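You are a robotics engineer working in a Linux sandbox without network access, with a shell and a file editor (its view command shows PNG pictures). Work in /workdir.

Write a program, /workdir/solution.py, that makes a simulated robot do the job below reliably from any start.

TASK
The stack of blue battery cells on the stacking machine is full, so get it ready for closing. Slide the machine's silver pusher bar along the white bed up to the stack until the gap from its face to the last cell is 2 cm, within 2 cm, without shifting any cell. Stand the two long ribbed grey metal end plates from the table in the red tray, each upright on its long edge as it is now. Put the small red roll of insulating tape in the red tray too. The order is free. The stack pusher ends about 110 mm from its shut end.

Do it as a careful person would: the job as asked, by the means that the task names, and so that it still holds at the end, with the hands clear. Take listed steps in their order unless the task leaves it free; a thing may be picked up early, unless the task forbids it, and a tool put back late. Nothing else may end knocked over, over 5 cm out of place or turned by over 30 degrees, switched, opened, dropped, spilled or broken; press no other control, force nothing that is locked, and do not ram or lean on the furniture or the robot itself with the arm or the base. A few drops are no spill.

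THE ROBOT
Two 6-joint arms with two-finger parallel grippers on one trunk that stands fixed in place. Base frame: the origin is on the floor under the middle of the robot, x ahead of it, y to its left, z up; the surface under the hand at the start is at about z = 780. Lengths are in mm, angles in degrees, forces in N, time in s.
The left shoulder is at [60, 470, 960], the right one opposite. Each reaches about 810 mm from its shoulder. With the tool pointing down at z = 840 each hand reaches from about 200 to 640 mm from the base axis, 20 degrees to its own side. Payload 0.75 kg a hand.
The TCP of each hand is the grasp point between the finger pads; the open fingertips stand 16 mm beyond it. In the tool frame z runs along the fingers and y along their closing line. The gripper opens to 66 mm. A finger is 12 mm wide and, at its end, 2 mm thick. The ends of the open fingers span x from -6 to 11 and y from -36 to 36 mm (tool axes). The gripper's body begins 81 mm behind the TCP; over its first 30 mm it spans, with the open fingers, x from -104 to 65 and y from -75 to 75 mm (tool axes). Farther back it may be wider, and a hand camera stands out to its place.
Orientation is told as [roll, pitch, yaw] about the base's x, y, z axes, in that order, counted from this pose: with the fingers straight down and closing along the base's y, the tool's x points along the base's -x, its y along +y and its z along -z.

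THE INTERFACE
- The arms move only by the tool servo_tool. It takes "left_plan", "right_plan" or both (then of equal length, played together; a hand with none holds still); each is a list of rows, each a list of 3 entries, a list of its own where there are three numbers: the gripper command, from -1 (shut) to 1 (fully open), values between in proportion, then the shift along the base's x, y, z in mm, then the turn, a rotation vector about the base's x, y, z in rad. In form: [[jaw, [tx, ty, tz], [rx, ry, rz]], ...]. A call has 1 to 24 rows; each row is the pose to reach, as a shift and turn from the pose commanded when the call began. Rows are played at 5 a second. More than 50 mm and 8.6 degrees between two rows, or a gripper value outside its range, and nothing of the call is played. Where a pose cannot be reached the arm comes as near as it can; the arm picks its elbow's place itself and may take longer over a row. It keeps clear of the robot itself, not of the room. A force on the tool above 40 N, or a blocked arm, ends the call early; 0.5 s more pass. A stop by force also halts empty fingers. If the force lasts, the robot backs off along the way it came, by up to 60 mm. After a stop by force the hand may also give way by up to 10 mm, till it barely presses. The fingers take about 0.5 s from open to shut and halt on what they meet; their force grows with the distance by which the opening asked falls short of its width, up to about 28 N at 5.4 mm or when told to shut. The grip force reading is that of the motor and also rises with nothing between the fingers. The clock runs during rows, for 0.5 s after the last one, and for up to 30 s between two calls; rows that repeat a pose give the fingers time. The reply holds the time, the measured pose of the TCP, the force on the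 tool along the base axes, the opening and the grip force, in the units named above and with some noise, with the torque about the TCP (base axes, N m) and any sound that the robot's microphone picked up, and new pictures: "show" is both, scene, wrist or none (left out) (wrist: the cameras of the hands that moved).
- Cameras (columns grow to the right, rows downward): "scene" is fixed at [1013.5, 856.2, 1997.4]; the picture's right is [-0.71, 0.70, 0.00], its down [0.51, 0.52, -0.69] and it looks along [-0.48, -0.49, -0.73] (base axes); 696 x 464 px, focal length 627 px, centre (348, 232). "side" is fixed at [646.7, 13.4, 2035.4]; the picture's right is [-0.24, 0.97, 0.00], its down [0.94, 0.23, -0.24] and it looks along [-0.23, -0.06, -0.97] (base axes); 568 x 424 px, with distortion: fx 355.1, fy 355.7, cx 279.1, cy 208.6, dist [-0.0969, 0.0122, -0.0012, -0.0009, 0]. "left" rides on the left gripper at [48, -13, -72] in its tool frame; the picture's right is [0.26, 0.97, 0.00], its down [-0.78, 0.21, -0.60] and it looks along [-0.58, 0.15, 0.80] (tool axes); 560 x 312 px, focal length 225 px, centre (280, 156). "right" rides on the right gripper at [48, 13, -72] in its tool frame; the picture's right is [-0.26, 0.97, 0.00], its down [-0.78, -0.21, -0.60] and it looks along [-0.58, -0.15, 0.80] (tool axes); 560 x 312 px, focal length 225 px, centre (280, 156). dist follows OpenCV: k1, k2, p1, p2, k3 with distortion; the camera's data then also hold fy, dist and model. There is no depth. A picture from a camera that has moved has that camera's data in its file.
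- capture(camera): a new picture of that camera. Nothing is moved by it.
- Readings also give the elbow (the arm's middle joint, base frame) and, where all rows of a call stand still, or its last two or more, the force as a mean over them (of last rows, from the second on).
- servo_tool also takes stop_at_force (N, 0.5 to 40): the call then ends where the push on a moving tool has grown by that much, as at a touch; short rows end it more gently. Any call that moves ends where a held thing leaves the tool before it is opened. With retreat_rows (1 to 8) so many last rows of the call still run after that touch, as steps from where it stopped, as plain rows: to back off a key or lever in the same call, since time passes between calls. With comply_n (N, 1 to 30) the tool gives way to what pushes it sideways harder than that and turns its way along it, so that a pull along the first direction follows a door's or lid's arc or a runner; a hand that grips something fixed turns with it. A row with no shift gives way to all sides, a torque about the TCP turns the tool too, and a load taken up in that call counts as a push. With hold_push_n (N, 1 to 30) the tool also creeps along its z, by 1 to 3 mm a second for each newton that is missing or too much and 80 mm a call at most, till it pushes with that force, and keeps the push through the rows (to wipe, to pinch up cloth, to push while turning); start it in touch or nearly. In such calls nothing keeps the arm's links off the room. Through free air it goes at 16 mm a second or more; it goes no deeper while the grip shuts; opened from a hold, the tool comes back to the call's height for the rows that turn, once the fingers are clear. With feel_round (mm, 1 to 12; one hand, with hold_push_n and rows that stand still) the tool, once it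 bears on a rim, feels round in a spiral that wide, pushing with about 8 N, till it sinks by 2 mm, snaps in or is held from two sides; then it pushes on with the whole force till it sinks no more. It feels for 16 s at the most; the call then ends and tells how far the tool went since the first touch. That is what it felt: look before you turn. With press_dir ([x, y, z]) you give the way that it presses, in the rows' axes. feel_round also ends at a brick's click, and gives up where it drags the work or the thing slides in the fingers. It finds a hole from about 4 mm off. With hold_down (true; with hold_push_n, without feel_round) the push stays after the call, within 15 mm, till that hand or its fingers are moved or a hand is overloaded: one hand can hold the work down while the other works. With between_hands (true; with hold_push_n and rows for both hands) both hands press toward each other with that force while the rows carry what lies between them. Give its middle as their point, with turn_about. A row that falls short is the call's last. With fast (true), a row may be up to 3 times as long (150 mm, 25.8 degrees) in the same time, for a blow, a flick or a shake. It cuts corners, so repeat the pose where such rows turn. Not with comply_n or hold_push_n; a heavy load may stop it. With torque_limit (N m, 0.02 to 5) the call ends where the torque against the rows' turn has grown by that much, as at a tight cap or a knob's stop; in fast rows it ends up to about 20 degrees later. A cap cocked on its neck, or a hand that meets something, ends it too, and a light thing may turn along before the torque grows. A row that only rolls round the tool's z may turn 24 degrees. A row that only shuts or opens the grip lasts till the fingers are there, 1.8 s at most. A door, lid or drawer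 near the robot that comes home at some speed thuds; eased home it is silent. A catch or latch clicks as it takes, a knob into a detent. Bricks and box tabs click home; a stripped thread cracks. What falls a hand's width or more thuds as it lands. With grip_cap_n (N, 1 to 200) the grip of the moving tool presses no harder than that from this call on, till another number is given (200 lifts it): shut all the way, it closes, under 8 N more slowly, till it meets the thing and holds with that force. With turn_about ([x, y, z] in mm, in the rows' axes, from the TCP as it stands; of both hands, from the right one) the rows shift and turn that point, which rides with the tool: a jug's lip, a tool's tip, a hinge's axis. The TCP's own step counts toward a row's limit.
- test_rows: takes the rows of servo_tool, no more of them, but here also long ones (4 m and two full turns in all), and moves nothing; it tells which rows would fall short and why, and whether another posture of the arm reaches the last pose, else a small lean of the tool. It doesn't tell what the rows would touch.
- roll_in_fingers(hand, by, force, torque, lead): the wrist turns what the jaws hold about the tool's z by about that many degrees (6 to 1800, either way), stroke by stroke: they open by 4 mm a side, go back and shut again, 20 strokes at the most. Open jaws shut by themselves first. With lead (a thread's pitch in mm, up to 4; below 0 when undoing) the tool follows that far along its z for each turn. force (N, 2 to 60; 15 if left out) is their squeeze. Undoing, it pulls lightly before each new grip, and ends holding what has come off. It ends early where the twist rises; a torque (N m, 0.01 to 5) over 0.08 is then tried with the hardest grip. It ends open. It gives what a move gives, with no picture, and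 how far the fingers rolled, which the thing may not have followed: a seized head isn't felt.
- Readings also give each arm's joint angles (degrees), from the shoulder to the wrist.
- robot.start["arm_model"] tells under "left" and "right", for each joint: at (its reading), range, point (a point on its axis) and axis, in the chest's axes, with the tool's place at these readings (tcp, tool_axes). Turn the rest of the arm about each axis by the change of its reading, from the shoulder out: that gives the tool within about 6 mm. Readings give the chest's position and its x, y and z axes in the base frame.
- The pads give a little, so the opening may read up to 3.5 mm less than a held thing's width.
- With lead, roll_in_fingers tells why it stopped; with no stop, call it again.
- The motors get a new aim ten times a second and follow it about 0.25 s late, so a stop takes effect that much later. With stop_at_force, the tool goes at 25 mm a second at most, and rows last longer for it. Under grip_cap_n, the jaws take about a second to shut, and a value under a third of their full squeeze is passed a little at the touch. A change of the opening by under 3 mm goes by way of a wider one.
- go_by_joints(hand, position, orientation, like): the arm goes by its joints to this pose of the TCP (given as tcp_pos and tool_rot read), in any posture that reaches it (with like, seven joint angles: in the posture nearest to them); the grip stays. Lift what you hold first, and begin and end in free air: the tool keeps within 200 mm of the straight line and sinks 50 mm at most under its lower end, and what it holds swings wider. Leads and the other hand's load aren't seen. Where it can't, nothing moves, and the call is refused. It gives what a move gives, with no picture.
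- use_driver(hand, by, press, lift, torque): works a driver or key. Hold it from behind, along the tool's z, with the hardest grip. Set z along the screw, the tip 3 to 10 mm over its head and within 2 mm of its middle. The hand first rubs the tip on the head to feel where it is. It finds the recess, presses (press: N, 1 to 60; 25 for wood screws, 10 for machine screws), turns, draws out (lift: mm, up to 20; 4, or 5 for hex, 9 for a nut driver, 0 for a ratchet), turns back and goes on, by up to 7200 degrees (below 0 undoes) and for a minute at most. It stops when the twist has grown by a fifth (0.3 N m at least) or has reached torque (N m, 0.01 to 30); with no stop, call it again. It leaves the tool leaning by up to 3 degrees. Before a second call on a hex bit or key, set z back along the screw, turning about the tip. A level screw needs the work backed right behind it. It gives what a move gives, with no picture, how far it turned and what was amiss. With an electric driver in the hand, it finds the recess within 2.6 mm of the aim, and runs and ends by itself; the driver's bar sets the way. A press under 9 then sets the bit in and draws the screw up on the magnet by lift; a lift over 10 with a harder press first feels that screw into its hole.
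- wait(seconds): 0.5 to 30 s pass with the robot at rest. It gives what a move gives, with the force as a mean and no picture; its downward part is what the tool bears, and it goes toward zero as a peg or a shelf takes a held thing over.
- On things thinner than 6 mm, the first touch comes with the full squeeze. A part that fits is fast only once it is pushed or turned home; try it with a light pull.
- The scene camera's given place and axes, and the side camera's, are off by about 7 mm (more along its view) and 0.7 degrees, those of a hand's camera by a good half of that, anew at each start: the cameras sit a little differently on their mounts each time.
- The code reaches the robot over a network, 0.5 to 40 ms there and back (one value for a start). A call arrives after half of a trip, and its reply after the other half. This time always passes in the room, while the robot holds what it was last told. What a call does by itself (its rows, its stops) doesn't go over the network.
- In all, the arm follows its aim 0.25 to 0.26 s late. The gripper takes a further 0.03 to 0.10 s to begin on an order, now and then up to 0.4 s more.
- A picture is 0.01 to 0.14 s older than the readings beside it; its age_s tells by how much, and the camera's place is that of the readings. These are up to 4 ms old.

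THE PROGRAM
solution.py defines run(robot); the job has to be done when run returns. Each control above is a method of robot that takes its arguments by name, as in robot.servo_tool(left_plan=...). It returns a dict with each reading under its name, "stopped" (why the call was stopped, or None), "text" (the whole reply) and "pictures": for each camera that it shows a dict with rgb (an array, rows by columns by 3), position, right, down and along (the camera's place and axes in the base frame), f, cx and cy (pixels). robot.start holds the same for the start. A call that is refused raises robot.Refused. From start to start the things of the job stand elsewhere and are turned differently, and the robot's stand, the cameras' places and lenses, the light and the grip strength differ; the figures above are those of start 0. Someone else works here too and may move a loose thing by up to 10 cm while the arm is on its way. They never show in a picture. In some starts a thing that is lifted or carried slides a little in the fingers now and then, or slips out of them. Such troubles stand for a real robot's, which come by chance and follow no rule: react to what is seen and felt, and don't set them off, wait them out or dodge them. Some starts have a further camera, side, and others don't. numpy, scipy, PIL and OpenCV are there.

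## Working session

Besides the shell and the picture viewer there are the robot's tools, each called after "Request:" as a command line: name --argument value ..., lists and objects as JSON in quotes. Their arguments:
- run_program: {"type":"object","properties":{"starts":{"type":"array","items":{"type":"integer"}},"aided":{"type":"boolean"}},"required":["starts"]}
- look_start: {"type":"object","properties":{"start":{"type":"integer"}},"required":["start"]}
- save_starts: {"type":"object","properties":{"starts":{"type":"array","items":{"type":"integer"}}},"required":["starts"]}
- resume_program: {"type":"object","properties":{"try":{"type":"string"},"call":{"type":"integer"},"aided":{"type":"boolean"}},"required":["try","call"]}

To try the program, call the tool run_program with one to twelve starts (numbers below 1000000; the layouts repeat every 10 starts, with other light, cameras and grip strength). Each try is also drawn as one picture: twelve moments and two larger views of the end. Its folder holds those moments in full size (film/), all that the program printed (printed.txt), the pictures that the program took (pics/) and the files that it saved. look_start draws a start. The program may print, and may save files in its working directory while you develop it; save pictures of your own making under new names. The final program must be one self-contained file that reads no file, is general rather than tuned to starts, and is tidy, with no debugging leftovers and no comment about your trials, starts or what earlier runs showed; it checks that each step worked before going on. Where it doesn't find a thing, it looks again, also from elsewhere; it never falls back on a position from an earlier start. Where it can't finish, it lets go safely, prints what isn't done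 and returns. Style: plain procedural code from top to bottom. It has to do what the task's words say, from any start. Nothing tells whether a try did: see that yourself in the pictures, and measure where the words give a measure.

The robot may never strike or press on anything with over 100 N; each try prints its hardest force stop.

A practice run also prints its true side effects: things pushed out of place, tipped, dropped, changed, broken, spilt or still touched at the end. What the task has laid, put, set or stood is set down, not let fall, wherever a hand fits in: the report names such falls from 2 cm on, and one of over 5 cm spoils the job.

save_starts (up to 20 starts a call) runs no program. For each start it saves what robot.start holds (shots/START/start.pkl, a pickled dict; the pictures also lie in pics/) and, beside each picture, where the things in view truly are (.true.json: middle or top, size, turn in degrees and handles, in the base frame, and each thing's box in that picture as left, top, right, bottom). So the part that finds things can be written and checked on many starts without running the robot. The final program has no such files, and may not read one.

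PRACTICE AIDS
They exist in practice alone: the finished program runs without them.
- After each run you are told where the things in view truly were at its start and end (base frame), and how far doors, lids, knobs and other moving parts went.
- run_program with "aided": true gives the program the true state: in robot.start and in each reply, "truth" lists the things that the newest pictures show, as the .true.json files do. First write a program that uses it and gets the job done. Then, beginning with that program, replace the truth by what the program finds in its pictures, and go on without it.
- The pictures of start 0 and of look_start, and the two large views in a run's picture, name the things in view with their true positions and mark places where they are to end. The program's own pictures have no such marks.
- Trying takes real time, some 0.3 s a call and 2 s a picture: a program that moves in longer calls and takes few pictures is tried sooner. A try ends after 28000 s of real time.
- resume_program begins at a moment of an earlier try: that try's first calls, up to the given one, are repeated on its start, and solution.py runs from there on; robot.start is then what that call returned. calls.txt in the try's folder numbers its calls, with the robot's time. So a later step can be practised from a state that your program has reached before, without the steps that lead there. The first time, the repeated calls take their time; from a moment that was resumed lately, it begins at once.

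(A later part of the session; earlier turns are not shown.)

```bash
cd /workdir; ls; ls dev runs | head -150; cat build.sh; wc -l dev/p*.py
```

```text
build.sh
common.py
dev
mont.py
pics
runs
shots
solution.py
start0
dev:
brief.py
dbg.py
ed.py
fing.py
fits.pkl
lib0.py
mounts.npy
moved.py
mposes.npy
p1_base.py
p2_move.py
p3_job.py
p4_push.py
p5_run.py
sol.py
t1.py
t10.py
t11.py
t12.py
t13.py
t14.py
t15.py
t16.py
t17.py
t18.py
t19.py
t2.py
t20.py
t21.py
t22.py
t23.py
t24.py
t25.py
t26.py
t27.py
t28.py
t3.py
t4.py
t5.py
t6.py
t7.py
t8.py
t9.py
util.py
v1.py
x1.py
x2.py

runs:
002_start0
003_start0
003_start2
003_start9
004_start0
004_start9
005_start1
005_start3
005_start4
006_start1
006_start5
007_start10
007_start2
007_start3
007_start6
007_start7
007_start8
008_start20
008_start21
008_start22
008_start23
008_start28
009_start21
009_start22
009_start24
009_start28
009_start29
009_start35
010_start28
010_start29
010_start46
010_start47
010_start53
010_start60
010_start71
010_start82
011_start100
011_start101
011_start102
011_start103
011_start104
011_start105
011_start106
011_start107
011_start108
011_start109
011_start112
011_start118
013_start28
014_start28
015_start103
015_start310
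015_start321
015_start332
015_start343
015_start354
015_start365
015_start376
015_start387
015_start398
015_start409
015_start413
016_start500
016_start501
016_start502
016_start503
016_start504
016_start506
016_start508
016_start509
017_start500
017_start502
017_start503
017_start504
017_start506
#!/bin/bash
# build.sh [final]
cd /workdir
cat dev/p[1-9]_*.py dev/dbg.py > dev/sol.py
if [ "$1" = final ]; then cat dev/p[1-9]_*.py | grep -v '#DBG' > solution.py; else cp dev/sol.py solution.py; fi
python3 -c "import ast;ast.parse(open('solution.py').read())" && wc -l solution.py
  318 dev/p1_base.py
  311 dev/p2_move.py
  349 dev/p3_job.py
   88 dev/p4_push.py
   27 dev/p5_run.py
 1093 total
```

```bash
cd /workdir; cat dev/p1_base.py
```

```text
"""Puts the tape and both end plates in the red tray and slides the pusher up to the cell stack.

Things are found by fitting their known outlines to the edges in a picture. Lengths are in mm,
angles in degrees, and poses are 4 x 4 matrices in the base frame. The frame of a thing lies in
the middle of its foot, with x along its length.
"""
import functools
import itertools

import cv2
import numpy as np
from scipy.spatial.transform import Rotation

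# The robot.
TOOL_DOWN = np.diag([-1.0, 1.0, -1.0])
LEFT_SHOULDER = np.array([60, 470, 0])  # from the chest
UPPER_ARM, FOREARM, WRIST_TO_TCP = 306, 300, 200
FULL_OPENING = 66

# The things.
TABLE_Z = 780
TRAY_HALF = np.array([165, 100])
TRAY_HEIGHT, TRAY_WALL = 50, 4
PLATE_HALF = np.array([150, 13])
PLATE_HEIGHT, PLATE_WALL = 72, 3
TAPE_RADIUS, TAPE_CORE, TAPE_HEIGHT = 31, 21, 19
TAPE_LANE, FIRST_PLATE_LANE, LANE_WIDTH = -52, 10, 56

# The machine. The stack's frame lies at the foot of the last cell's face, the pusher's at its own.
MACHINE_FRONT_X, BED_HEIGHT = 575, 94
PUSHER_FIN = np.array([-294, 79, 82])
WANTED_GAP = 20
FIN_PLAY, LONGEST_STROKE = 3, 70


class Trouble(Exception):
    """A step did not work."""


# ---------------------------------------------------------------- geometry

def turn(*rotation_vector):
    return Rotation.from_rotvec(rotation_vector, degrees=True).as_matrix()


def frame(position, axes):
    pose = np.eye(4)
    pose[:3, :3], pose[:3, 3] = axes, position
    return pose


def standing(x, y, z, yaw=0):
    return frame([x, y, z], turn(0, 0, yaw))


def tool_at(position, roll, pitch, yaw):
    axes = Rotation.from_euler("xyz", [roll, pitch, yaw], degrees=True).as_matrix()
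    return frame(position, axes @ TOOL_DOWN)


def about(pivot, axes):
    return frame(pivot - axes @ pivot, axes)


def raised(pose, height):
    return standing(0, 0, height) @ pose


def apply(pose, points):
    return np.asarray(points, float) @ pose[:3, :3].T + pose[:3, 3]


def seen_from(pose, points):
    return (np.asarray(points, float) - pose[:3, 3]) @ pose[:3, :3]


def heading(vector):
    return np.degrees(np.arctan2(vector[1], vector[0]))


def wrap(angle, period=360):
    return (angle + period / 2) % period - period / 2


def tilt_of(pose):
    return np.degrees(np.arccos(np.clip(pose[2, 2], -1, 1)))


def apart(first, second):
    return np.linalg.norm(first[:2, 3] - second[:2, 3])


def box(xs, ys, zs):
    return np.array(list(itertools.product(xs, ys, zs)), float)


def block(half, bottom, top):
    return box((-half[0], half[0]), (-half[1], half[1]), (bottom, top))


def ring(radius, z):
    angles = np.linspace(0, 2 * np.pi, 36, endpoint=False)
    return np.column_stack([radius * np.cos(angles), radius * np.sin(angles), np.full(36, z)])


PLATE_BODY = block(PLATE_HALF, 0, PLATE_HEIGHT)
TAPE_BODY = np.vstack([ring(TAPE_RADIUS, 0), ring(TAPE_RADIUS, TAPE_HEIGHT)])

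# How a plate may stand: on the table, in the tray, or with one end up on the tray's rim.
ON_TABLE, ON_TRAY_FLOOR = standing(0, 0, 0), standing(0, 0, TRAY_WALL)
PERCHED = [about(np.array([end * PLATE_HALF[0], 0, 0]), turn(0, end * slope, 0))
           for end in (-1, 1) for slope in (10, 13, 16, 19)]


# ---------------------------------------------------------------- outlines
# An outline gives, for each colour channel, short pieces of edge in the thing's frame as a camera
# at `eye` sees them. In the picture, the channel is stronger to the right of each piece.

def chain(corners, spacing):
    pieces = []
    for start, end in zip(corners[:-1], corners[1:]):
        count = max(1, round(np.linalg.norm(np.subtract(end, start)) / spacing))
        line = np.linspace(start, end, count + 1)
        pieces += zip(line[:-1], line[1:])
    return np.array(pieces)


def loop(corners, spacing):
    return chain([*corners, corners[0]], spacing)


def silhouette(corners, eye, spacing):
    flat = (corners - eye)[:, :2] / (eye[2] - corners[:, 2:])
    order = cv2.convexHull(flat.astype(np.float32), clockwise=True, returnPoints=False)
    return loop(corners[order.ravel()], spacing)


def tray_outline(eye):
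    return {"red": silhouette(block(TRAY_HALF, 3, TRAY_HEIGHT), eye, 8)}


def rim_outline(eye):
    return {"red": silhouette(block(TRAY_HALF, TRAY_HEIGHT, TRAY_HEIGHT), eye, 8)}


def tape_outline(eye):
    """The cardboard core of the tape, which also shows against the red tray."""
    return {"red": loop(ring(TAPE_CORE, TAPE_HEIGHT), 9)}


def whole_tape_outline(eye):
    return {"red": np.vstack([tape_outline(eye)["red"], silhouette(TAPE_BODY, eye, 9)])}


def plate_outline(eye, posture=ON_TABLE):
    """The five dark pockets between the ribs of an end plate."""
    pockets = [(-147, -81.4, -6, 10), (-74.5, -28.5, 10, 10), (-23, 23, 10, 10),
               (28.5, 74.5, 10, 10), (81.4, 147, 10, -6)]
    z = PLATE_HEIGHT
    edges = [loop([(x0, -10, z), (x1, -10, z), (x1, y1, z), (x0, y0, z)], 5) for x0, x1, y0, y1 in pockets]
    return {"light": apply(posture, np.vstack(edges))}


def flank_outline(eye):
    """The upper side of an end plate that has toppled."""
    return {"faint": silhouette(block((PLATE_HALF[0], PLATE_HEIGHT / 2), 24, 24), eye, 6)}


def stack_outline(eye):
    """The free face of the last blue cell, the cells' ends, and the green strip along the bed."""
    return {"cyan": np.vstack([chain([(-100, 0, 0), (150, 0, 0), (150, 0, 95), (150, -130, 95)], 6),
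                               chain([(-146, 0, 95), (-146, -130, 95)], 6),
                               chain([(-159, -130, 29), (-159, 50, 29)], 6)])}


def pusher_outline(eye):
    """The pusher's black pad with its bright bolt, and the edge of the silver bar behind it."""
    bolt = apply(frame([-147, 19.5, 55], turn(0, -50, 0)), ring(6.8, 0)[::-3])
    return {"light": np.vstack([chain([(-146, 7.5, 30), (-146, 7.5, 46)], 2), loop(bolt, 4),
                                chain([(-141, 7.5, 70), (-141, 7.5, 94), (-117, 7.5, 94), (-117, 27, 94)], 4),
                                chain([(120, 32.5, 91), (-40, 32.5, 91)], 16)])}


def finger_outline(eye):
    """The ends of the fully open fingers, in the tool frame."""
    edge = np.array([[-15, 3.7, -20], [-2.3, 0.2, 15], [7.5, 0.2, 15], [7.5, 2, 15], [13.4, 15.5, -15]])
    edge[:, 1] += FULL_OPENING / 2
    return {"light": np.vstack([chain(edge * [1, -1, 1], 2), chain(edge[::-1], 2)])}


# ---------------------------------------------------------------- pictures

def make_view(picture):
    rgb = cv2.GaussianBlur(picture["rgb"].astype(np.float32), (0, 0), 0.6)
    light, redness = 0.5 * np.log(rgb.mean(2) + 15), (rgb[..., 0] - rgb[..., 1]) / 150
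    # Closing the slits between the blue cells leaves only the stack's outer edges.
    channels = {"light": light, "faint": 6 * light, "red": redness,
                "cyan": cv2.morphologyEx(-redness, cv2.MORPH_CLOSE, np.ones((1, 17)))}
    axes = np.column_stack([picture["right"], picture["down"], picture["along"]])
    return dict(picture, channels=channels, pose=frame(picture["position"], axes))


def project(view, points):
    local = seen_from(view["pose"], points)
    depth = np.maximum(local[..., 2], 1.0)
    x, y = local[..., 0] / depth, local[..., 1] / depth
    if view.get("dist") is not None:
        k1, k2, p1, p2, k3 = view["dist"]
        rr = x * x + y * y
        gain = 1 + rr * (k1 + rr * (k2 + rr * k3))
        x, y = (x * gain + 2 * p1 * x * y + p2 * (rr + 2 * x * x),
                y * gain + 2 * p2 * x * y + p1 * (rr + 2 * y * y))
    pixels = np.stack([view["cx"] + view["f"] * x, view["cy"] + view.get("fy", view["f"]) * y], -1)
    return np.clip(pixels - 0.5, -9999, 9999)


def sample(view, channel, pixels):
    return cv2.remap(view["channels"][channel], pixels.astype(np.float32), None, cv2.INTER_LINEAR,
                     borderValue=np.nan)


def blank_out(view, corners):
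    """Marks the part of the picture that a convex body covers as unseen."""
    covered = np.zeros(view["rgb"].shape[:2], np.uint8)
    cv2.fillConvexPoly(covered, cv2.convexHull(project(view, corners).round().astype(np.int32)), 1)
    for image in view["channels"].values():
        image[covered > 0] = np.nan


def search(view, outline, centre, reach, yaws, cell, count=1):
    """Tries an outline all over a level area. Gives the best places as rows of x, y, z, yaw, score."""
    eye, centre = view["pose"][:3, 3], np.asarray(centre, float)
    poses = [standing(*centre, yaw) for yaw in yaws]
    shapes = [{channel: apply(pose, edges) for channel, edges in outline(seen_from(pose, eye)).items()}
              for pose in poses]
    level = max(edges[..., 2].max() for edges in shapes[0].values())
    for shape in shapes:
        for channel, edges in shape.items():
            on_level = eye + (edges - eye) * (level - eye[2]) / (edges[..., 2:] - eye[2])
            shape[channel] = (on_level - centre)[..., :2] / cell
    rim = 2 + int(max(abs(edges).max() for shape in shapes for edges in shape.values()))
    nx, ny = (np.broadcast_to(reach, 2) / cell).astype(int)
    x, y = np.mgrid[-nx - rim:nx + rim + 1, -ny - rim:ny + rim + 1] * cell
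    pixels = project(view, np.dstack([centre[0] + x, centre[1] + y, np.full(x.shape, level)]))
    scores = np.zeros((len(yaws), 2 * nx + 1, 2 * ny + 1), np.float32)
    for channel in shapes[0]:
        # Directions are complex numbers. Squaring them makes it all one which side is the lighter.
        power = 2 if channel == "faint" else 1
        dx, dy = np.nan_to_num(np.gradient(cv2.GaussianBlur(sample(view, channel, pixels), (3, 3), 0.6)))
        slope = ((dx + 1j * dy) / np.hypot(np.hypot(dx, dy), 0.03)) ** power
        slope = np.array([slope.real, slope.imag], np.float32)
        for score, shape in zip(scores, shapes):
            along = (shape[channel][:, 1] - shape[channel][:, 0]) @ [1, 1j]
            normals = (-1j * along / (abs(along) + 1e-9)) ** power / len(along) / len(shape)
            for (i, j), normal in zip(shape[channel].mean(1).round().astype(int) + rim, normals.tolist()):
                window = slope[:, i:i + 2 * nx + 1, j:j + 2 * ny + 1]
                score += normal.real * window[0] + normal.imag * window[1]
    best, found = scores.max(0), []
    for _ in range(count):
        i, j = np.unravel_index(best.argmax(), best.shape)
        found.append([centre[0] + (i - nx) * cell, centre[1] + (j - ny) * cell, centre[2],
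                      yaws[scores[:, i, j].argmax()], best[i, j]])
        cv2.circle(best, (int(j), int(i)), int(15 / cell), -1, -1)
    return np.array(found)


def sweep(view, outline, pose, shifts):
    """Tries an outline at shifts from a pose, in that pose's axes. Gives the best shift and its score."""
    (channel, edges), = outline(None).items()
    ends = project(view, apply(pose, edges + shifts[:, None, None]))
    along = ends[:, :, 1] - ends[:, :, 0]
    across = 2.5 * along[..., ::-1] * [-1, 1] / (np.linalg.norm(along, axis=2, keepdims=True) + 1e-9)
    rise = sample(view, channel, ends.mean(2) + across) - sample(view, channel, ends.mean(2) - across)
    scores = np.clip(np.nan_to_num(rise) / 0.3, -1, 1).mean(1)
    return shifts[scores.argmax()], scores.max()


def find_edges(view, channel, edges, reach):
    """Looks across each piece of edge. Gives the pixel found, the normal, the contrast and if it shows."""
    ends, middle = project(view, edges), project(view, edges.mean(1))
    along = ends[:, 1] - ends[:, 0]
    normals = along[:, ::-1] * [-1, 1] / (np.linalg.norm(along, axis=1, keepdims=True) + 1e-9)
    steps = np.arange(-reach - 1, reach + 1.1, 0.25)
    profile = sample(view, channel, middle[:, None] + steps[:, None] * normals[:, None])
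    rise = np.nan_to_num(profile[:, 8:] - profile[:, :-8])
    best = (rise * (1 - 0.5 * (steps[4:-4] / max(reach, 5)) ** 2)).argmax(1)
    return (middle + steps[best + 4, None] * normals, normals, rise.max(1),
            np.isfinite(profile[:, len(steps) // 2]))


def fit(view, outline, place, start, mean, spread, reaches):
    """Adjusts the values, kept near their mean, till the outline at place(values) lies on the edges.

    One more value stands for the pixels by which blur displaces all edges. Gives the values,
    the share of the shown outline that matches, and the share that shows.
    """
    values, mean = np.append(start, 0.0), np.append(mean, 0)
    prior = np.diag(1 / np.square([*spread, 0.5]))
    for reach in reaches:
        pose = place(values[:-1])
        shape = outline(seen_from(pose, view["pose"][:3, 3]))
        points = np.vstack(list(shape.values())).mean(1)
        measured = [find_edges(view, channel, apply(pose, edges), reach) for channel, edges in shape.items()]
        found, normals, contrast, shown = map(np.concatenate, zip(*measured))
        clear = contrast > 0.045
        for _ in range(3):
            nudged = np.vstack([values, values + 0.01 * np.eye(len(values))])
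            pixels = project(view, [apply(place(each[:-1]), points) for each in nudged])
            misses = ((pixels - found) * normals).sum(2) + nudged[:, -1:]
            slopes = (misses[1:] - misses[0]) / 0.01
            weighted = slopes * clear / (1 + (3 * misses[0] / reach) ** 2) ** 2 / (reach / 2) ** 2
            values -= np.linalg.solve(weighted @ slopes.T + prior,
                                      weighted @ misses[0] + prior @ (values - mean))
    matches = clear & shown & (abs(misses[0]) < 1.3)
    dbg_fit(view, found, matches, shown); dbg_fit.bias = values[-1]  #DBG
    return values[:-1], matches.sum() / max(shown.sum(), 1), shown.mean()
```

```bash
cd /workdir; cat dev/p2_move.py
```

```text
# ---------------------------------------------------------------- moving

def new_arm(robot, hand):
    """What is known of an arm. `skew` turns the read tool to the true one; `mount` moves its camera."""
    side = 1 if hand == "left" else -1
    arm = {"robot": robot, "hand": hand, "side": side, "reply": robot.start, "opening": FULL_OPENING,
           "shoulder": robot.start["chest position"] + LEFT_SHOULDER * [1, side, 1],
           "skew": np.zeros(3), "mount": None, "scene_offset": None, "table": None, "load": None, "drops": []}
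    arm["aim"] = read_pose(arm)
    return arm


def reading(arm, name):
    return arm["reply"][f"{arm['hand']}_{name}"]


def read_pose(arm):
    return tool_at(reading(arm, "tcp_pos"), *reading(arm, "tool_rot"))


def wrist_axes(arm, pose):
    """Axes that follow the wrist, but not the turning of its last joint."""
    wrist = apply(pose, [0, 0, -WRIST_TO_TCP]) - arm["shoulder"]
    x = np.cross([-wrist[1], wrist[0], 0], pose[:3, 2])
    x /= np.linalg.norm(x)
    return np.column_stack([x, np.cross(pose[:3, 2], x), pose[:3, 2]])


def true_pose(arm):
    pose = read_pose(arm)
    return about(pose[:3, 3], turn(*wrist_axes(arm, pose) @ arm["skew"])) @ pose


def as_read(arm, pose):
    return about(pose[:3, 3], turn(*-wrist_axes(arm, pose) @ arm["skew"])) @ pose


def bearing(arm, point):
    return heading(point - arm["shoulder"])


def tool_angles(arm, pose):
    """Roll, pitch and yaw, with the yaw counted the way that the last joint can turn."""
    roll, pitch, yaw = Rotation.from_matrix(pose[:3, :3] @ TOOL_DOWN).as_euler("xyz", degrees=True)
    ahead = bearing(arm, pose[:3, 3])
    return np.array([roll, pitch, ahead + wrap(yaw - ahead)])


def reachable(arm, pose, spare=0):
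    pose = as_read(arm, pose)
    wrist = apply(pose, [0, 0, -WRIST_TO_TCP]) - arm["shoulder"]
    span, outward = np.linalg.norm(wrist), np.linalg.norm(wrist[:2])
    if outward < 150 or span > UPPER_ARM + FOREARM - 10 - spare:
        return False
    droop = np.arccos((FOREARM ** 2 + span ** 2 - UPPER_ARM ** 2) / (2 * FOREARM * span))
    rise = np.arctan2(wrist[2], outward) - droop
    forearm = np.append(np.cos(rise) * wrist[:2] / outward, np.sin(rise))
    bend = np.degrees(np.arccos(forearm @ pose[:3, 2]))
    return 15 < bend < 121 and abs(tool_angles(arm, pose)[2] - heading(wrist)) < 155


def play(arm, aim, speed=1.0, **options):
    """Sends the hand straight to a pose as the motors read it. Tells whether nothing stopped it."""
    start, end = (np.append(pose[:3, 3], tool_angles(arm, pose)) for pose in (arm["aim"], aim))
    length = max(np.linalg.norm((end - start)[:3]) / 40, np.linalg.norm((end - start)[3:]) / 7)
    line = np.linspace(start, end, max(1, int(np.ceil(length / speed))) + 1)[1:]
    jaw = 2 * arm["opening"] / FULL_OPENING - 1
    for part in np.array_split(line, (len(line) + 23) // 24):
        poses = [tool_at(row[:3], *row[3:]) for row in part]
        rows = [[jaw, (pose - arm["aim"])[:3, 3].tolist(),
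                 Rotation.from_matrix(pose[:3, :3] @ arm["aim"][:3, :3].T).as_rotvec().tolist()]
                for pose in poses]
        arm["reply"] = arm["robot"].servo_tool(**{arm["hand"] + "_plan": rows}, **options)
        if arm["reply"]["stopped"] or "out of reach" in arm["reply"]["text"]:
            arm["aim"] = read_pose(arm)
            return False
        arm["aim"] = poses[-1]
    return True


def send(arm, aim, speed):
    if not play(arm, aim, speed):
        raise Trouble(f"the {arm['hand']} arm was stopped: {arm['reply']['stopped'] or 'out of reach'}")


def move(arm, pose, speed=1.0):
    send(arm, as_read(arm, pose), speed)


def set_jaws(arm, opening, **options):
    """Moves the fingers alone. Gives the opening that they come to."""
    arm["opening"] = opening
    play(arm, arm["aim"], **options)
    return reading(arm, "opening")


def travel(arm, pose):
    """Takes the empty hand to a pose by a way that passes over the things on the table."""
    safe_z = TABLE_Z + PLATE_HEIGHT + 70
    here = true_pose(arm)
    if here[2, 3] < safe_z - 15:
        move(arm, raised(here, safe_z - here[2, 3]), 0.6)
    arm["opening"] = FULL_OPENING
    move(arm, raised(pose, max(0, safe_z - pose[2, 3])))
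    if pose[2, 3] < safe_z:
        move(arm, pose)


def lead(arm):
    """How far the hand's aim is ahead of the hand."""
    return (arm["aim"] - read_pose(arm))[:3, 3]


def nudge(arm, pose):
    """One short step, which makes up for what the soft joints fell short by."""
    send(arm, standing(*np.clip(lead(arm), -12, [12, 12, 25])) @ as_read(arm, pose), 0.2)


def creep(arm, pose, stride=12):
    """Goes up or down to a pose in short steps. Gives how far above the pose it ended.

    On the way down it ends, and eases off, where the hand bears on something.
    """
    way, free_lead = (pose - read_pose(arm))[2, 3], lead(arm)
    for rest in (*np.linspace(way, 0, int(abs(way) / stride) + 2)[1:], 0, 0, 0):
        bearing_on = way < 0 and reading(arm, "wrist_force")[2] > 18
        if bearing_on or abs((pose - read_pose(arm))[:3, 3]).max() < 1.2:
            break
        point = raised(pose, -rest)
        nudge(arm, point)
        if abs((point - read_pose(arm))[2, 3]) < 2:
            free_lead = lead(arm)
    short = (read_pose(arm) - pose)[2, 3]
    if way < 0 and short > 2:
        move(arm, frame(read_pose(arm)[:3, 3] + free_lead, pose[:3, :3]), 0.2)
    return short


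def park(arm):
    travel(arm, tool_at(arm["shoulder"] + [230, -40 * arm["side"], 140], 0, 0, 0))


# ---------------------------------------------------------------- looking

def calibrate_mount(arm):
    """Finds how the hand camera sits on its mount from where the open fingers show."""
    view, tool = make_view(arm["reply"]["pictures"][arm["hand"]]), read_pose(arm)
    eye, steps = seen_from(tool, view["position"]), np.arange(-13.5, 14, 1.5)

    def remounted(values):
        return about(eye, turn(*values[3:])) @ standing(*values[:3])

    shift = sweep(view, finger_outline, tool, box(steps, steps, steps))[0]
    values, match, _ = fit(view, finger_outline, lambda values: tool @ remounted(values),
                           [*shift, 0, 0, 0], np.zeros(6), [5, 5, 5, 0.4, 0.4, 0.4], (4, 3, 2))
    trace("mount", arm["hand"], values, match)  #DBG
    if match > 0.65:
        arm["mount"] = np.linalg.inv(remounted(values))


def hand_view(arm):
    """The newest picture of a hand camera, with its true place and without the fingers."""
    view, tool = make_view(arm["reply"]["pictures"][arm["hand"]]), true_pose(arm)
    view["pose"] = tool @ arm["mount"] @ np.linalg.inv(read_pose(arm)) @ view["pose"]
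    finger = np.vstack([box((-3, 8), (-0.5, 3), [16]), box((-22, 18), (1, 26), [-38])])
    knuckle = box((-22, 19), (18, 75), (-24, -38))
    for part, side in itertools.product((finger, knuckle), (-1, 1)):
        blank_out(view, apply(tool, (part + [0, reading(arm, "opening") / 2, 0]) * [1, side, 1]))
    return view


def look(arm):
    play(arm, arm["aim"], show="wrist")
    if arm["mount"] is None:
        calibrate_mount(arm)
    if arm["mount"] is None:
        raise Trouble(f"the {arm['hand']} camera does not show the fingers clearly")
    return hand_view(arm)


def look_at(arm, point, distance, yaw):
    """A picture, from as steeply above as the arm can, with the point between the fingers, or None."""
    toward = np.array([-0.55, 0.15 * arm["side"], 0.82])
    for pitch in range(20, -41, -5):
        pose = tool_at(point, 0, pitch, yaw) @ standing(*-distance * toward)
        if reachable(arm, pose, 15):
            travel(arm, pose)
            return look(arm)
    return None


def look_along(arm, thing, distance, share=1):
    """A picture of a long thing, with the hand turned by that share of the way to lie along it, or None."""
    ahead = bearing(arm, thing[:3, 3])
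    return look_at(arm, thing[:3, 3], distance, ahead + share * wrap(heading(thing[:, 0]) - ahead, 180))


def refine(arm, view, outline, start, reaches):
    """Fits x, y, z and yaw of a level thing, and a rest of the hand's skew, to a hand picture."""
    pivot = true_pose(arm)[:3, 3]
    start = np.append(start[:4], [0, 0, 0])
    return fit(view, outline, lambda values: about(pivot, turn(*-values[4:])) @ standing(*values[:4]),
               start, start, (20, 20, 3, 10, 1, 1, 0.3), reaches)


def scene_view(robot):
    return make_view(robot.capture(camera="scene")["pictures"]["scene"])


def watch_tray(robot, world):
    """The tray's x, y, z and yaw as the scene camera has them now."""
    view, last = scene_view(robot), world["scene_tray"]
    view["channels"]["red"] = np.minimum(view["channels"]["red"], 0.35)
    if last is None:
        found = search(view, tray_outline, [400, 0, TABLE_Z], (250, 600), np.arange(0, 180, 3), 5)[0]
    else:
        found = search(view, tray_outline, last[:3], 200, last[3] + np.arange(-90, 90, 3), 5)[0]
        unmoved = search(view, tray_outline, last[:3], 0, last[3:], 5)[0]
        trace("watch", found, unmoved)  #DBG
        if found[4] < max(unmoved[4] + 0.06, 0.35):
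            return last
    if found[4] < 0.35:
        raise Trouble("the red tray is not in view")
    spread = [20, 20, 15 if last is None else 0.1, 5]
    now = fit(view, tray_outline, lambda values: standing(*values), found[:4], found[:4], spread, (4, 2, 2))[0]
    if last is None or (abs(now - last) > [2, 2, 2, 1]).any():
        world["scene_tray"] = now
    trace("scene tray", world["scene_tray"], found[4])  #DBG
    return world["scene_tray"]


def calibrate_on_tray(arm, seen):
    """Takes the hand's skew and the scene camera's error from a hand picture of the tray, if it is clear."""
    view, pivot = hand_view(dict(arm, skew=np.zeros(3))), read_pose(arm)[:3, 3]
    middle, fits = [*seen[:2], TABLE_Z], []
    for skew in box((-5, -2.5, 0, 2.5, 5), (-5, -2.5, 0, 2.5, 5), [0]):
        skewed = dict(view, pose=about(pivot, turn(*skew)) @ view["pose"])
        found = search(skewed, rim_outline, middle, 70, seen[3] + np.arange(-9, 10, 3), 6)[0]
        fits.append(fit(view, rim_outline, lambda each: about(pivot, turn(*-each[4:])) @ standing(*each[:4]),
                        [*found[:4], *skew], [*middle, seen[3], 0, 0, 0], [40, 40, 4, 0.7, 4, 4, 3],
                        (12, 8, 5, 3, 2, 2)))
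    values, match, shown = max(fits, key=lambda each: each[1])
    trace("calibrate", arm["hand"], values, match, shown, sum(each[1] > match - 0.03 for each in fits))  #DBG
    if match < 0.84 or shown < 0.6:
        return False
    arm["skew"] = values[4:] @ wrist_axes(arm, read_pose(arm))
    arm["scene_offset"], arm["table"] = values[:4] - seen, values[2]
    return True


def survey_tray(arm, world):
    """Looks along the tray from above, or else from the arm's side. Gives its pose and the picture."""
    for share, distance in ((1, 240), (0, 240), (0.6, 270), (-0.3, 210), (1.3, 210)):
        seen = watch_tray(arm["robot"], world)
        if (look_along(arm, standing(*seen[:2], TABLE_Z + TRAY_HEIGHT, seen[3]), distance, share)
                and np.allclose(watch_tray(arm["robot"], world), seen) and calibrate_on_tray(arm, seen)):
            return tray_pose(arm, world), hand_view(arm)
    raise Trouble(f"the {arm['hand']} camera does not find the tray")


def tray_pose(arm, world):
    """The tray's pose now, turned so that its y points to the side that the left arm reaches best."""
    tray = standing(*watch_tray(arm["robot"], world) + arm["scene_offset"])
    if world["plate_side"] is None:
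        world["plate_side"] = tray[:3, 1] * np.sign(seen_from(tray, LEFT_SHOULDER)[1])
    return tray if tray[:3, 1] @ world["plate_side"] > 0 else tray @ standing(0, 0, 0, 180)


def in_tray(tray, point):
    return (abs(seen_from(tray, point)[:2]) < TRAY_HALF).all()


def lane_of(tray, thing):
    return seen_from(tray, thing[:3, 3])[1]


def find_tape(arm, view, tray, near, reach):
    """The pose of the tape lying on the table, in the tray or on its rim, or None."""
    for floor in (0, TRAY_HEIGHT):
        for found in search(view, tape_outline, [*near[:2], arm["table"] + floor], reach, [0], 2, 3):
            found[2] = arm["table"] + max(floor, TRAY_WALL * in_tray(tray, found[:3]))
            values, match, shown = refine(arm, view, tape_outline, found, (6, 3, 2))
            trace("tape", found, values, match, shown)  #DBG
            if found[4] > 0.5 and match > 0.8 and shown > 0.5:
                return standing(*values[:3])
    return None


def find_plates(arm, view, near, reach, yaws, postures, known=(), needed=0.8):
    """The poses of the end plates, but for known ones, that a hand picture shows, the clearest first."""
    fits = []
    for posture in postures:
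        outline = functools.partial(plate_outline, posture=posture)
        for found in search(view, outline, [*near[:2], arm["table"]], reach, yaws, 2, 14):
            if found[4] > 0.2:
                values, match, shown = refine(arm, view, outline, found, (3, 2, 2))
                if match > needed - 0.08: trace("plate?", found, values, match, shown, tilt_of(posture))  #DBG
                if match > needed and shown > 0.5:
                    fits.append((match * np.sqrt(shown), standing(*values[:4]) @ posture))
    plates = []
    for _, plate in sorted(fits, key=lambda each: -each[0]):
        if all((abs(seen_from(other, plate[:3, 3])[:2]) > [290, 22]).any() for other in (*known, *plates)):
            plates.append(plate)
    return plates


def either_way(pose, play):
    """The yaws at which a thing lies about along that pose."""
    return heading(pose[:, 0]) + np.add.outer((0, 180), range(-play, play + 1, 2)).ravel()
```

```bash
cd /workdir; cat dev/p3_job.py
```

```text
# ---------------------------------------------------------------- room for the fingers

def finger_room(tool, opening, tray, plates=()):
    """How near the outer sides of the fingers come to the tray's walls and to the plates."""
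    back = np.linspace(0, 80, 17)
    points = apply(tool, np.vstack([
        np.column_stack([2 + edge * (5 + 0.3 * back), side * (opening / 2 + 2 + 0.45 * back), 15 - back])
        for edge in (-1, 1) for side in (-1, 1)]))
    local = seen_from(tray, points)
    beside = abs((abs(local[:, :2]) - TRAY_HALF).max(1) + TRAY_WALL / 2) - TRAY_WALL / 2
    room = np.maximum(beside, local[:, 2] - TRAY_HEIGHT).min()
    for plate in plates:
        local = seen_from(plate, points)
        beside = (abs(local[:, :2]) - PLATE_HALF).max(1)
        room = min(room, np.maximum(beside, local[:, 2] - PLATE_HEIGHT).min())
    return room


# ---------------------------------------------------------------- holding things

def check_hold(arm):
    """Looks at what the hand holds and notes how it now sits in the fingers. Gives its pose."""
    load, view = arm["load"], look(arm)
    if abs(reading(arm, "opening") - load["width"]) > 6:
        raise Trouble(f"the {load['name']} is not between the fingers")
    tool = true_pose(arm)

    def slid(values):
        return frame(values[:3], turn(*values[3:])) @ load["pose"]

    fits = []
    for x, z, swing in sorted(box((0, -7, 7), (0, 6, 12), (0, -6, 6, -12, 12)), key=np.linalg.norm):
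        fits.append(fit(view, load["outline"], lambda values: tool @ slid(values), [x, 0, z, 0, swing, 0],
                        np.zeros(6), [8, 2, 8, 1.5, 8, 1.5], (10, 6, 3, 2)))
        if fits[-1][1] > 0.75:
            break
    values, match, _ = max(fits, key=lambda each: each[1])
    trace("hold", values, match, len(fits))  #DBG
    if match > 0.45:
        load["pose"] = slid(values)
    trace("held at", apply(tool @ load["pose"], [0, 0, load["body"][:, 2].mean()]), heading((tool @ load["pose"])[:, 0]), tilt_of(tool @ load["pose"]))  #DBG
    return tool @ load["pose"]


def lowest_point(arm, tool):
    return apply(tool @ arm["load"]["pose"], arm["load"]["body"])[:, 2].min()


def with_load_at(arm, tool, z):
    """The tool pose, raised or lowered so that the lowest point of the load is at that height."""
    return raised(tool, z - lowest_point(arm, tool))


def pick_up(arm, thing, grip, load):
    """Lowers the fingers round a thing, shuts them and lifts it a little."""
    if creep(arm, grip) > 6:
        raise Trouble(f"the fingers met something on the way down to the {load['name']}")
    arm["load"] = dict(load, pose=np.linalg.inv(true_pose(arm)) @ thing, home=grip)
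    set_jaws(arm, 0, grip_cap_n=200)
    check_hold(arm)
    creep(arm, raised(grip, 15))
    check_hold(arm)


def let_go(arm, opening):
    set_jaws(arm, opening)
    arm["load"] = None
    creep(arm, raised(true_pose(arm), 45), 15)


def put_back(arm):
    """After a failed step: sets what is still held down where it was taken from, or notes where it fell."""
    load = arm["load"]
    if load is not None and reading(arm, "opening") > 2:
        if apart(load["home"], true_pose(arm)) > 20:
            for pose in (true_pose(arm), load["home"]):
                move(arm, with_load_at(arm, pose, arm["table"] + PLATE_HEIGHT + 26), 0.4)
        creep(arm, with_load_at(arm, load["home"], arm["table"] - 2), 10)
        let_go(arm, min(FULL_OPENING, reading(arm, "opening") + 12))
    elif load is not None:
        lost = true_pose(arm) @ load["pose"]
        arm["drops"].insert(0, standing(*lost[:2, 3], arm["table"], heading(lost[:, 0])))
        arm["load"] = None


# ---------------------------------------------------------------- the tape

def seek_tape(arm, tray):
    """Looks for the tape where the scene camera suggests, then all over the table."""
    view, spots = scene_view(arm["robot"]), []
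    for outline in (whole_tape_outline, tape_outline):
        found = search(view, outline, [400, 0, TABLE_Z], (250, 600), [0], 2)[0]
        trace("scene tape", found)  #DBG
        if found[4] > 0.6:
            spots.append(found[:3])
    for spot in (*spots, *box((330, 480), (-150, -320, -490), [TABLE_Z])):
        view = look_at(arm, spot, 210, bearing(arm, spot))
        tape = view and find_tape(arm, view, tray, spot, 220)
        if tape is not None:
            return tape
    raise Trouble("the tape is not found")


def tape_grip(arm, tape, side, lean, tray, plates=()):
    """The best way to pinch the roll's wall with the finger of that side in the hole, and its merit."""
    best, ahead = (-np.inf, None), bearing(arm, tape[:3, 3])
    for swing in range(-90, 91, 15):
        grip = tool_at(tape[:3, 3] + [0, 0, 21], 0, -lean, ahead + swing) @ standing(-2, -23.5 * side, 0)
        if reachable(arm, grip, 10) and reachable(arm, raised(grip, 75), 10):
            merit = min(finger_room(grip, 34, tray, plates), 20) - abs(swing) / 30 - lean / 5
            best = max(best, (merit, grip), key=lambda each: each[0])
    return best


def tape_place(arm, side, lean, tray):
    """The best tool pose to set the tape down by the tray's far wall, and its merit."""
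    spots = [tray @ standing(along, TAPE_LANE, TRAY_WALL) for along in (-100, -50, 0, 50, 100)]
    spots.sort(key=lambda spot: np.linalg.norm(spot[:3, 3] - arm["shoulder"]))
    return max((tape_grip(arm, spot, side, lean, tray) for spot in spots), key=lambda each: each[0])


def stow_tape(arm, world):
    """One try at putting the tape in the tray. Tells whether it was there already."""
    tray, view = survey_tray(arm, world)
    tape = find_tape(arm, view, tray, tray[:3, 3], 170)
    if tape is None or not in_tray(tray, tape[:3, 3]):
        tape = seek_tape(arm, tray)
    if world["tape_set_down"] and in_tray(tray, tape[:3, 3]) and lane_of(tray, tape) < TAPE_LANE + 14:
        return True
    ways = {(side, lean): tape_grip(arm, tape, side, lean, tray)[0] + tape_place(arm, side, lean, tray)[0]
            for side in (1, -1) for lean in (0, 10, 20, 30)}
    side, lean = max(ways, key=ways.get)
    trace("tape way", side, lean, ways[side, lean])  #DBG
    if ways[side, lean] == -np.inf:
        raise Trouble("the tape or the tray is out of reach")
    grip = tape_grip(arm, tape, side, lean, tray)[1]
    move(arm, raised(grip, 90))
    arm["opening"] = 34
    move(arm, raised(grip, 55), 0.4)
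    close_up = find_tape(arm, look(arm), tray, tape[:3, 3], 16)
    if close_up is None:
        raise Trouble("the tape has moved")
    grip = standing(*(close_up - tape)[:3, 3]) @ grip
    world["tape_set_down"] = False
    pick_up(arm, close_up, grip, {"name": "tape", "outline": tape_outline, "body": TAPE_BODY, "width": 14})

    carry_z = arm["table"] + TRAY_HEIGHT + 18
    creep(arm, with_load_at(arm, grip, carry_z), 30)
    for _ in range(3):
        place = tape_place(arm, side, lean, tray)[1]
        if place is None:
            raise Trouble("the tray is out of reach")
        move(arm, with_load_at(arm, place, carry_z + 6), 0.5)
        before, tray = tray, tray_pose(arm, world)
        if np.allclose(before, tray):
            break
    check_hold(arm)
    creep(arm, with_load_at(arm, place, tray[2, 3] + TRAY_WALL + 15), 20)
    check_hold(arm)
    if creep(arm, with_load_at(arm, place, tray[2, 3] + TRAY_WALL - 1), 8) > 12:
        raise Trouble("the tape does not come down to the tray's floor")
    world["tape_set_down"] = True
    let_go(arm, 30)
    return False


# ---------------------------------------------------------------- an end plate that has toppled

def seek_toppled(arm):
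    """The middle of a plate that lies on its side near where one fell, with y toward its top."""
    for share, fell in itertools.product((1, 0), arm["drops"]):
        lying, score = fell, 0
        for reach in (110, 20):
            view = look_along(arm, lying, 240, share)
            if view:
                *values, score = search(view, flank_outline, lying[:3, 3], reach, either_way(lying, 20), 2)[0]
                lying = standing(*values)
                trace("flank", np.array(values), score)  #DBG
        if score > 0.55:
            return lying @ standing(0, 0, 0, 180 * (seen_from(lying, fell[:3, 3])[1] > 0))
    raise Trouble("an end plate is not found")


def pinch(lying, end, slope, opening, lean=45):
    """The tool pose with a finger in a toppled plate's middle pocket, once it is raised to that slope."""
    foot = lying @ frame([0, -PLATE_HEIGHT / 2, 0], turn(slope, 0, 0))
    lip = apply(foot, [0, PLATE_HEIGHT, 2 * PLATE_HALF[1] - PLATE_WALL])
    return frame(lip, lying[:3, :3] @ turn(-lean, 0, 0)) @ tool_at([0, -opening / 2, 0], 0, 0, end)


def plan_pinch(arm, toppled, tray):
    """The side to pinch from, the hand's turn, and how far the plate must first give way to the hand."""
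    hand = box(range(-104, 66, 13), (-20, 30, 75), (-40, -81, -111))
    for side, shove, end in itertools.product((0, 180), (0, 20, 40, 60, 80), (0, 180)):
        lying = toppled @ standing(0, 0, 0, side)
        first, last = (pinch(lying @ standing(0, way - shove, 0), end, slope, 34) for way, slope in ((26, 0), (0, 45)))
        clear = all(point[0] < MACHINE_FRONT_X - 15 and not in_tray(tray, point) for point in apply(first, hand))
        if clear and all(reachable(arm, pose) for pose in (first, raised(first, 100), last)):
            return lying, end, shove
    raise Trouble("a toppled end plate lies where the hand has no room to raise it")


def raise_plate(arm, tray):
    """Stands a toppled plate up on the table, or first shoves it to where the hand has room for that."""
    lying, end, shove = plan_pinch(arm, seek_toppled(arm), tray)
    trace("pinch", lying[:3, 3], heading(lying[:, 1]), end, shove)  #DBG
    opening, lean, depth = (0, 0, shove + 15) if shove else (34, 45, 6)
    way_in = [pinch(lying @ standing(0, way, 0), end, 0, opening, lean) for way in np.linspace(26, -depth, 8)]
    travel(arm, raised(way_in[0], 100))
    arm["opening"] = opening
    if creep(arm, way_in[0], 20) > 6:
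        raise Trouble("the fingers met something beside the toppled end plate")
    for pose in way_in + way_in[-1:] * 2:
        nudge(arm, pose)
    if shove:
        return
    lying = lying @ standing(0, -depth, 0)
    for slope, arm["opening"] in ((4, 22), (12, 12), (22, 0), (33, 0), (45, 0)):
        nudge(arm, pinch(lying, end, slope, arm["opening"]))
    if abs(reading(arm, "opening") - PLATE_WALL) > 2:
        raise Trouble("the wall of the toppled end plate is not between the fingers")
    plate = lying @ frame([0, -PLATE_HEIGHT / 2, 0], turn(-45, 0, 0)) @ standing(0, -PLATE_HALF[1], 0)
    arm["load"] = {"body": PLATE_BODY, "pose": np.linalg.inv(pinch(lying, end, 45, PLATE_WALL)) @ plate,
                   "home": pinch(lying, end, 45, 0, 0)}
    for lean in range(40, -1, -8):
        nudge(arm, with_load_at(arm, pinch(lying, end, 45, 0, lean), arm["table"] + 8))
    put_back(arm)


# ---------------------------------------------------------------- the end plates

def seek_plates(arm, stowed):
    """Looks for standing plates that are not stowed: where one fell, then from place to place over the table."""
    plates = []
    for fell in arm["drops"]:
        view = look_along(arm, raised(fell, PLATE_HEIGHT), 250)
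        if view:
            plates += find_plates(arm, view, fell[:3, 3], 110, either_way(fell, 20), [ON_TABLE, *PERCHED],
                                  stowed + plates)
    for x, y, yaw in ((340, 410, -90), (400, 420, 0), (440, 400, -70), (380, 560, 0), (400, 260, -30)):
        view = len(stowed + plates) < 2 and look_at(arm, np.array([x, y, TABLE_Z + PLATE_HEIGHT]), 250, yaw)
        if view:
            plates += find_plates(arm, view, [x, y], 190, range(0, 360, 2), [ON_TABLE], stowed + plates)
    return plates


def free_lane(taken):
    """Where across the tray the next plate has room, with the fingers beside it."""
    lanes = np.arange(-68, 69)
    room = np.minimum(abs(lanes[:, None] - taken).min(1), LANE_WIDTH)
    if room.max() < LANE_WIDTH - 10:
        raise Trouble("there is no room for an end plate in the tray")
    return lanes[(100 * room - abs(lanes - FIRST_PLATE_LANE)).argmax()]


def plate_grip(end, lean):
    """The tool's pose in the frame of a plate that it grips across the middle."""
    return tool_at([0, 0, PLATE_HEIGHT - 24], 0, lean, end) @ standing(-2, 0, -8)


def plan_plate(arm, plate, slot):
    """Chooses a grip that the arm can bring from the plate to its slot with little turning."""
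    ways = {}
    for end, lean, flip in itertools.product((0, 180), (0, -10, 10, -20, 20, -30, 30), (0, 180)):
        pick, place = plate @ plate_grip(end, lean), slot @ standing(0, 0, 0, flip) @ plate_grip(end, lean)
        if all(reachable(arm, raised(pose, up), 12) for pose in (pick, place) for up in (0, 100)):
            first, last = (tool_angles(arm, pose)[2] for pose in (pick, place))
            ways[end, lean] = min(ways.get((end, lean), np.inf),
                                  abs(last - first) + 4 * abs(lean) + abs(first + 45) / 2 + abs(last + 45) / 2)
    if not ways:
        raise Trouble("an end plate or the tray is out of reach")
    trace("plate way", min(ways, key=ways.get))  #DBG
    return plate_grip(*min(ways, key=ways.get))


def over_slot(arm, slot, z):
    """The tool pose that holds the plate upright over its slot, with its foot at that height."""
    poses = [with_load_at(arm, slot @ standing(0, 0, 0, flip) @ np.linalg.inv(arm["load"]["pose"]), z)
             for flip in (0, 180)]
    poses = [pose for pose in poses if reachable(arm, pose)]
    if not poses:
        raise Trouble("the tray is out of reach")
    now = tool_angles(arm, true_pose(arm))[2]
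    return min(poses, key=lambda pose: abs(tool_angles(arm, pose)[2] - now) + abs(tool_angles(arm, pose)[2] + 45) / 2)


def lower_into_slot(arm, world, slot):
    """Stands the held plate in the tray. If an end catches on the rim, it lifts and tries further along."""
    for _ in range(5):
        tray = tray_pose(arm, world)
        move(arm, over_slot(arm, tray @ slot, tray[2, 3] + PLATE_HEIGHT + 26), 0.5)
        check_hold(arm)
        if not np.allclose(tray, tray_pose(arm, world)):
            continue
        for height in (TRAY_HEIGHT + 14, TRAY_HEIGHT - 18, TRAY_WALL - 2):
            creep(arm, over_slot(arm, tray @ slot, tray[2, 3] + height), 10)
            lean = -np.degrees(check_hold(arm)[:3, 2] @ tray[:3, 0])
            trace("lean", lean, lowest_point(arm, true_pose(arm)) - tray[2, 3] - height, seen_from(tray, (true_pose(arm) @ arm["load"]["pose"])[:3, 3]))  #DBG
            caught = abs(lean) > 3.5 and height < TRAY_HEIGHT
            if caught or lowest_point(arm, true_pose(arm)) > tray[2, 3] + height + 12:
                break
        else:
            return
        creep(arm, with_load_at(arm, true_pose(arm), tray[2, 3] + PLATE_HEIGHT + 10), 15)
        slot[0, 3] = np.clip(slot[0, 3] - 8 * np.sign(lean), -16, 16)
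    raise Trouble("the end plate does not come down to the tray's floor")


def stow_plate(arm, world):
    """One try at standing one more plate in the tray. Tells whether both had been set down there already."""
    tray, view = survey_tray(arm, world)
    tape = find_tape(arm, view, tray, tray[:3, 3], 170)
    stowed, strays = [], []
    for plate in find_plates(arm, view, tray[:3, 3], 100, either_way(tray, 30), [ON_TRAY_FLOOR]):
        set_down = any(abs(lane_of(tray, plate) - lane) < 20 for lane in world["plate_lanes"])
        (stowed if set_down else strays).append(plate)
    trace("stowed", *[seen_from(tray, each[:3, 3]) for each in stowed], len(strays))  #DBG
    if len(stowed) == 2:
        return True
    plates = strays or seek_plates(arm, stowed)
    if not plates:
        raise_plate(arm, tray)
        return False
    taken = [lane_of(tray, plate) for plate in stowed]
    slot = standing(0, free_lane([*taken, TAPE_LANE if tape is None else lane_of(tray, tape)]), TRAY_WALL)
    plate = max(plates, key=lambda each: (tilt_of(each) > 5, each[0, 3]))
    grip = plan_plate(arm, plate, tray @ slot)
    travel(arm, raised(plate @ grip, 100))
    arm["opening"] = 40
    move(arm, raised(plate @ grip, 55), 0.4)
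    close_up = find_plates(arm, look(arm), plate[:3, 3], 16, heading(plate[:, 0]) + np.arange(-6, 7),
                           PERCHED if tilt_of(plate) > 5 else [ON_TRAY_FLOOR if strays else ON_TABLE], needed=0.72)
    if not close_up:
        raise Trouble("the end plate has moved")
    plate = close_up[0]
    pick_up(arm, plate, plate @ grip, {"name": "end plate", "outline": plate_outline, "body": PLATE_BODY, "width": 26})

    lifted = with_load_at(arm, plate @ grip, arm["table"] + PLATE_HEIGHT + 18)
    creep(arm, lifted, 25)
    clear_of_machine = standing(min(0, 370 - plate[0, 3]), 0, 8) @ lifted
    if reachable(arm, clear_of_machine):
        move(arm, clear_of_machine, 0.5)
    check_hold(arm)
    lower_into_slot(arm, world, slot)
    world["plate_lanes"] = [*taken, slot[1, 3]]
    let_go(arm, 42)
    return False
```

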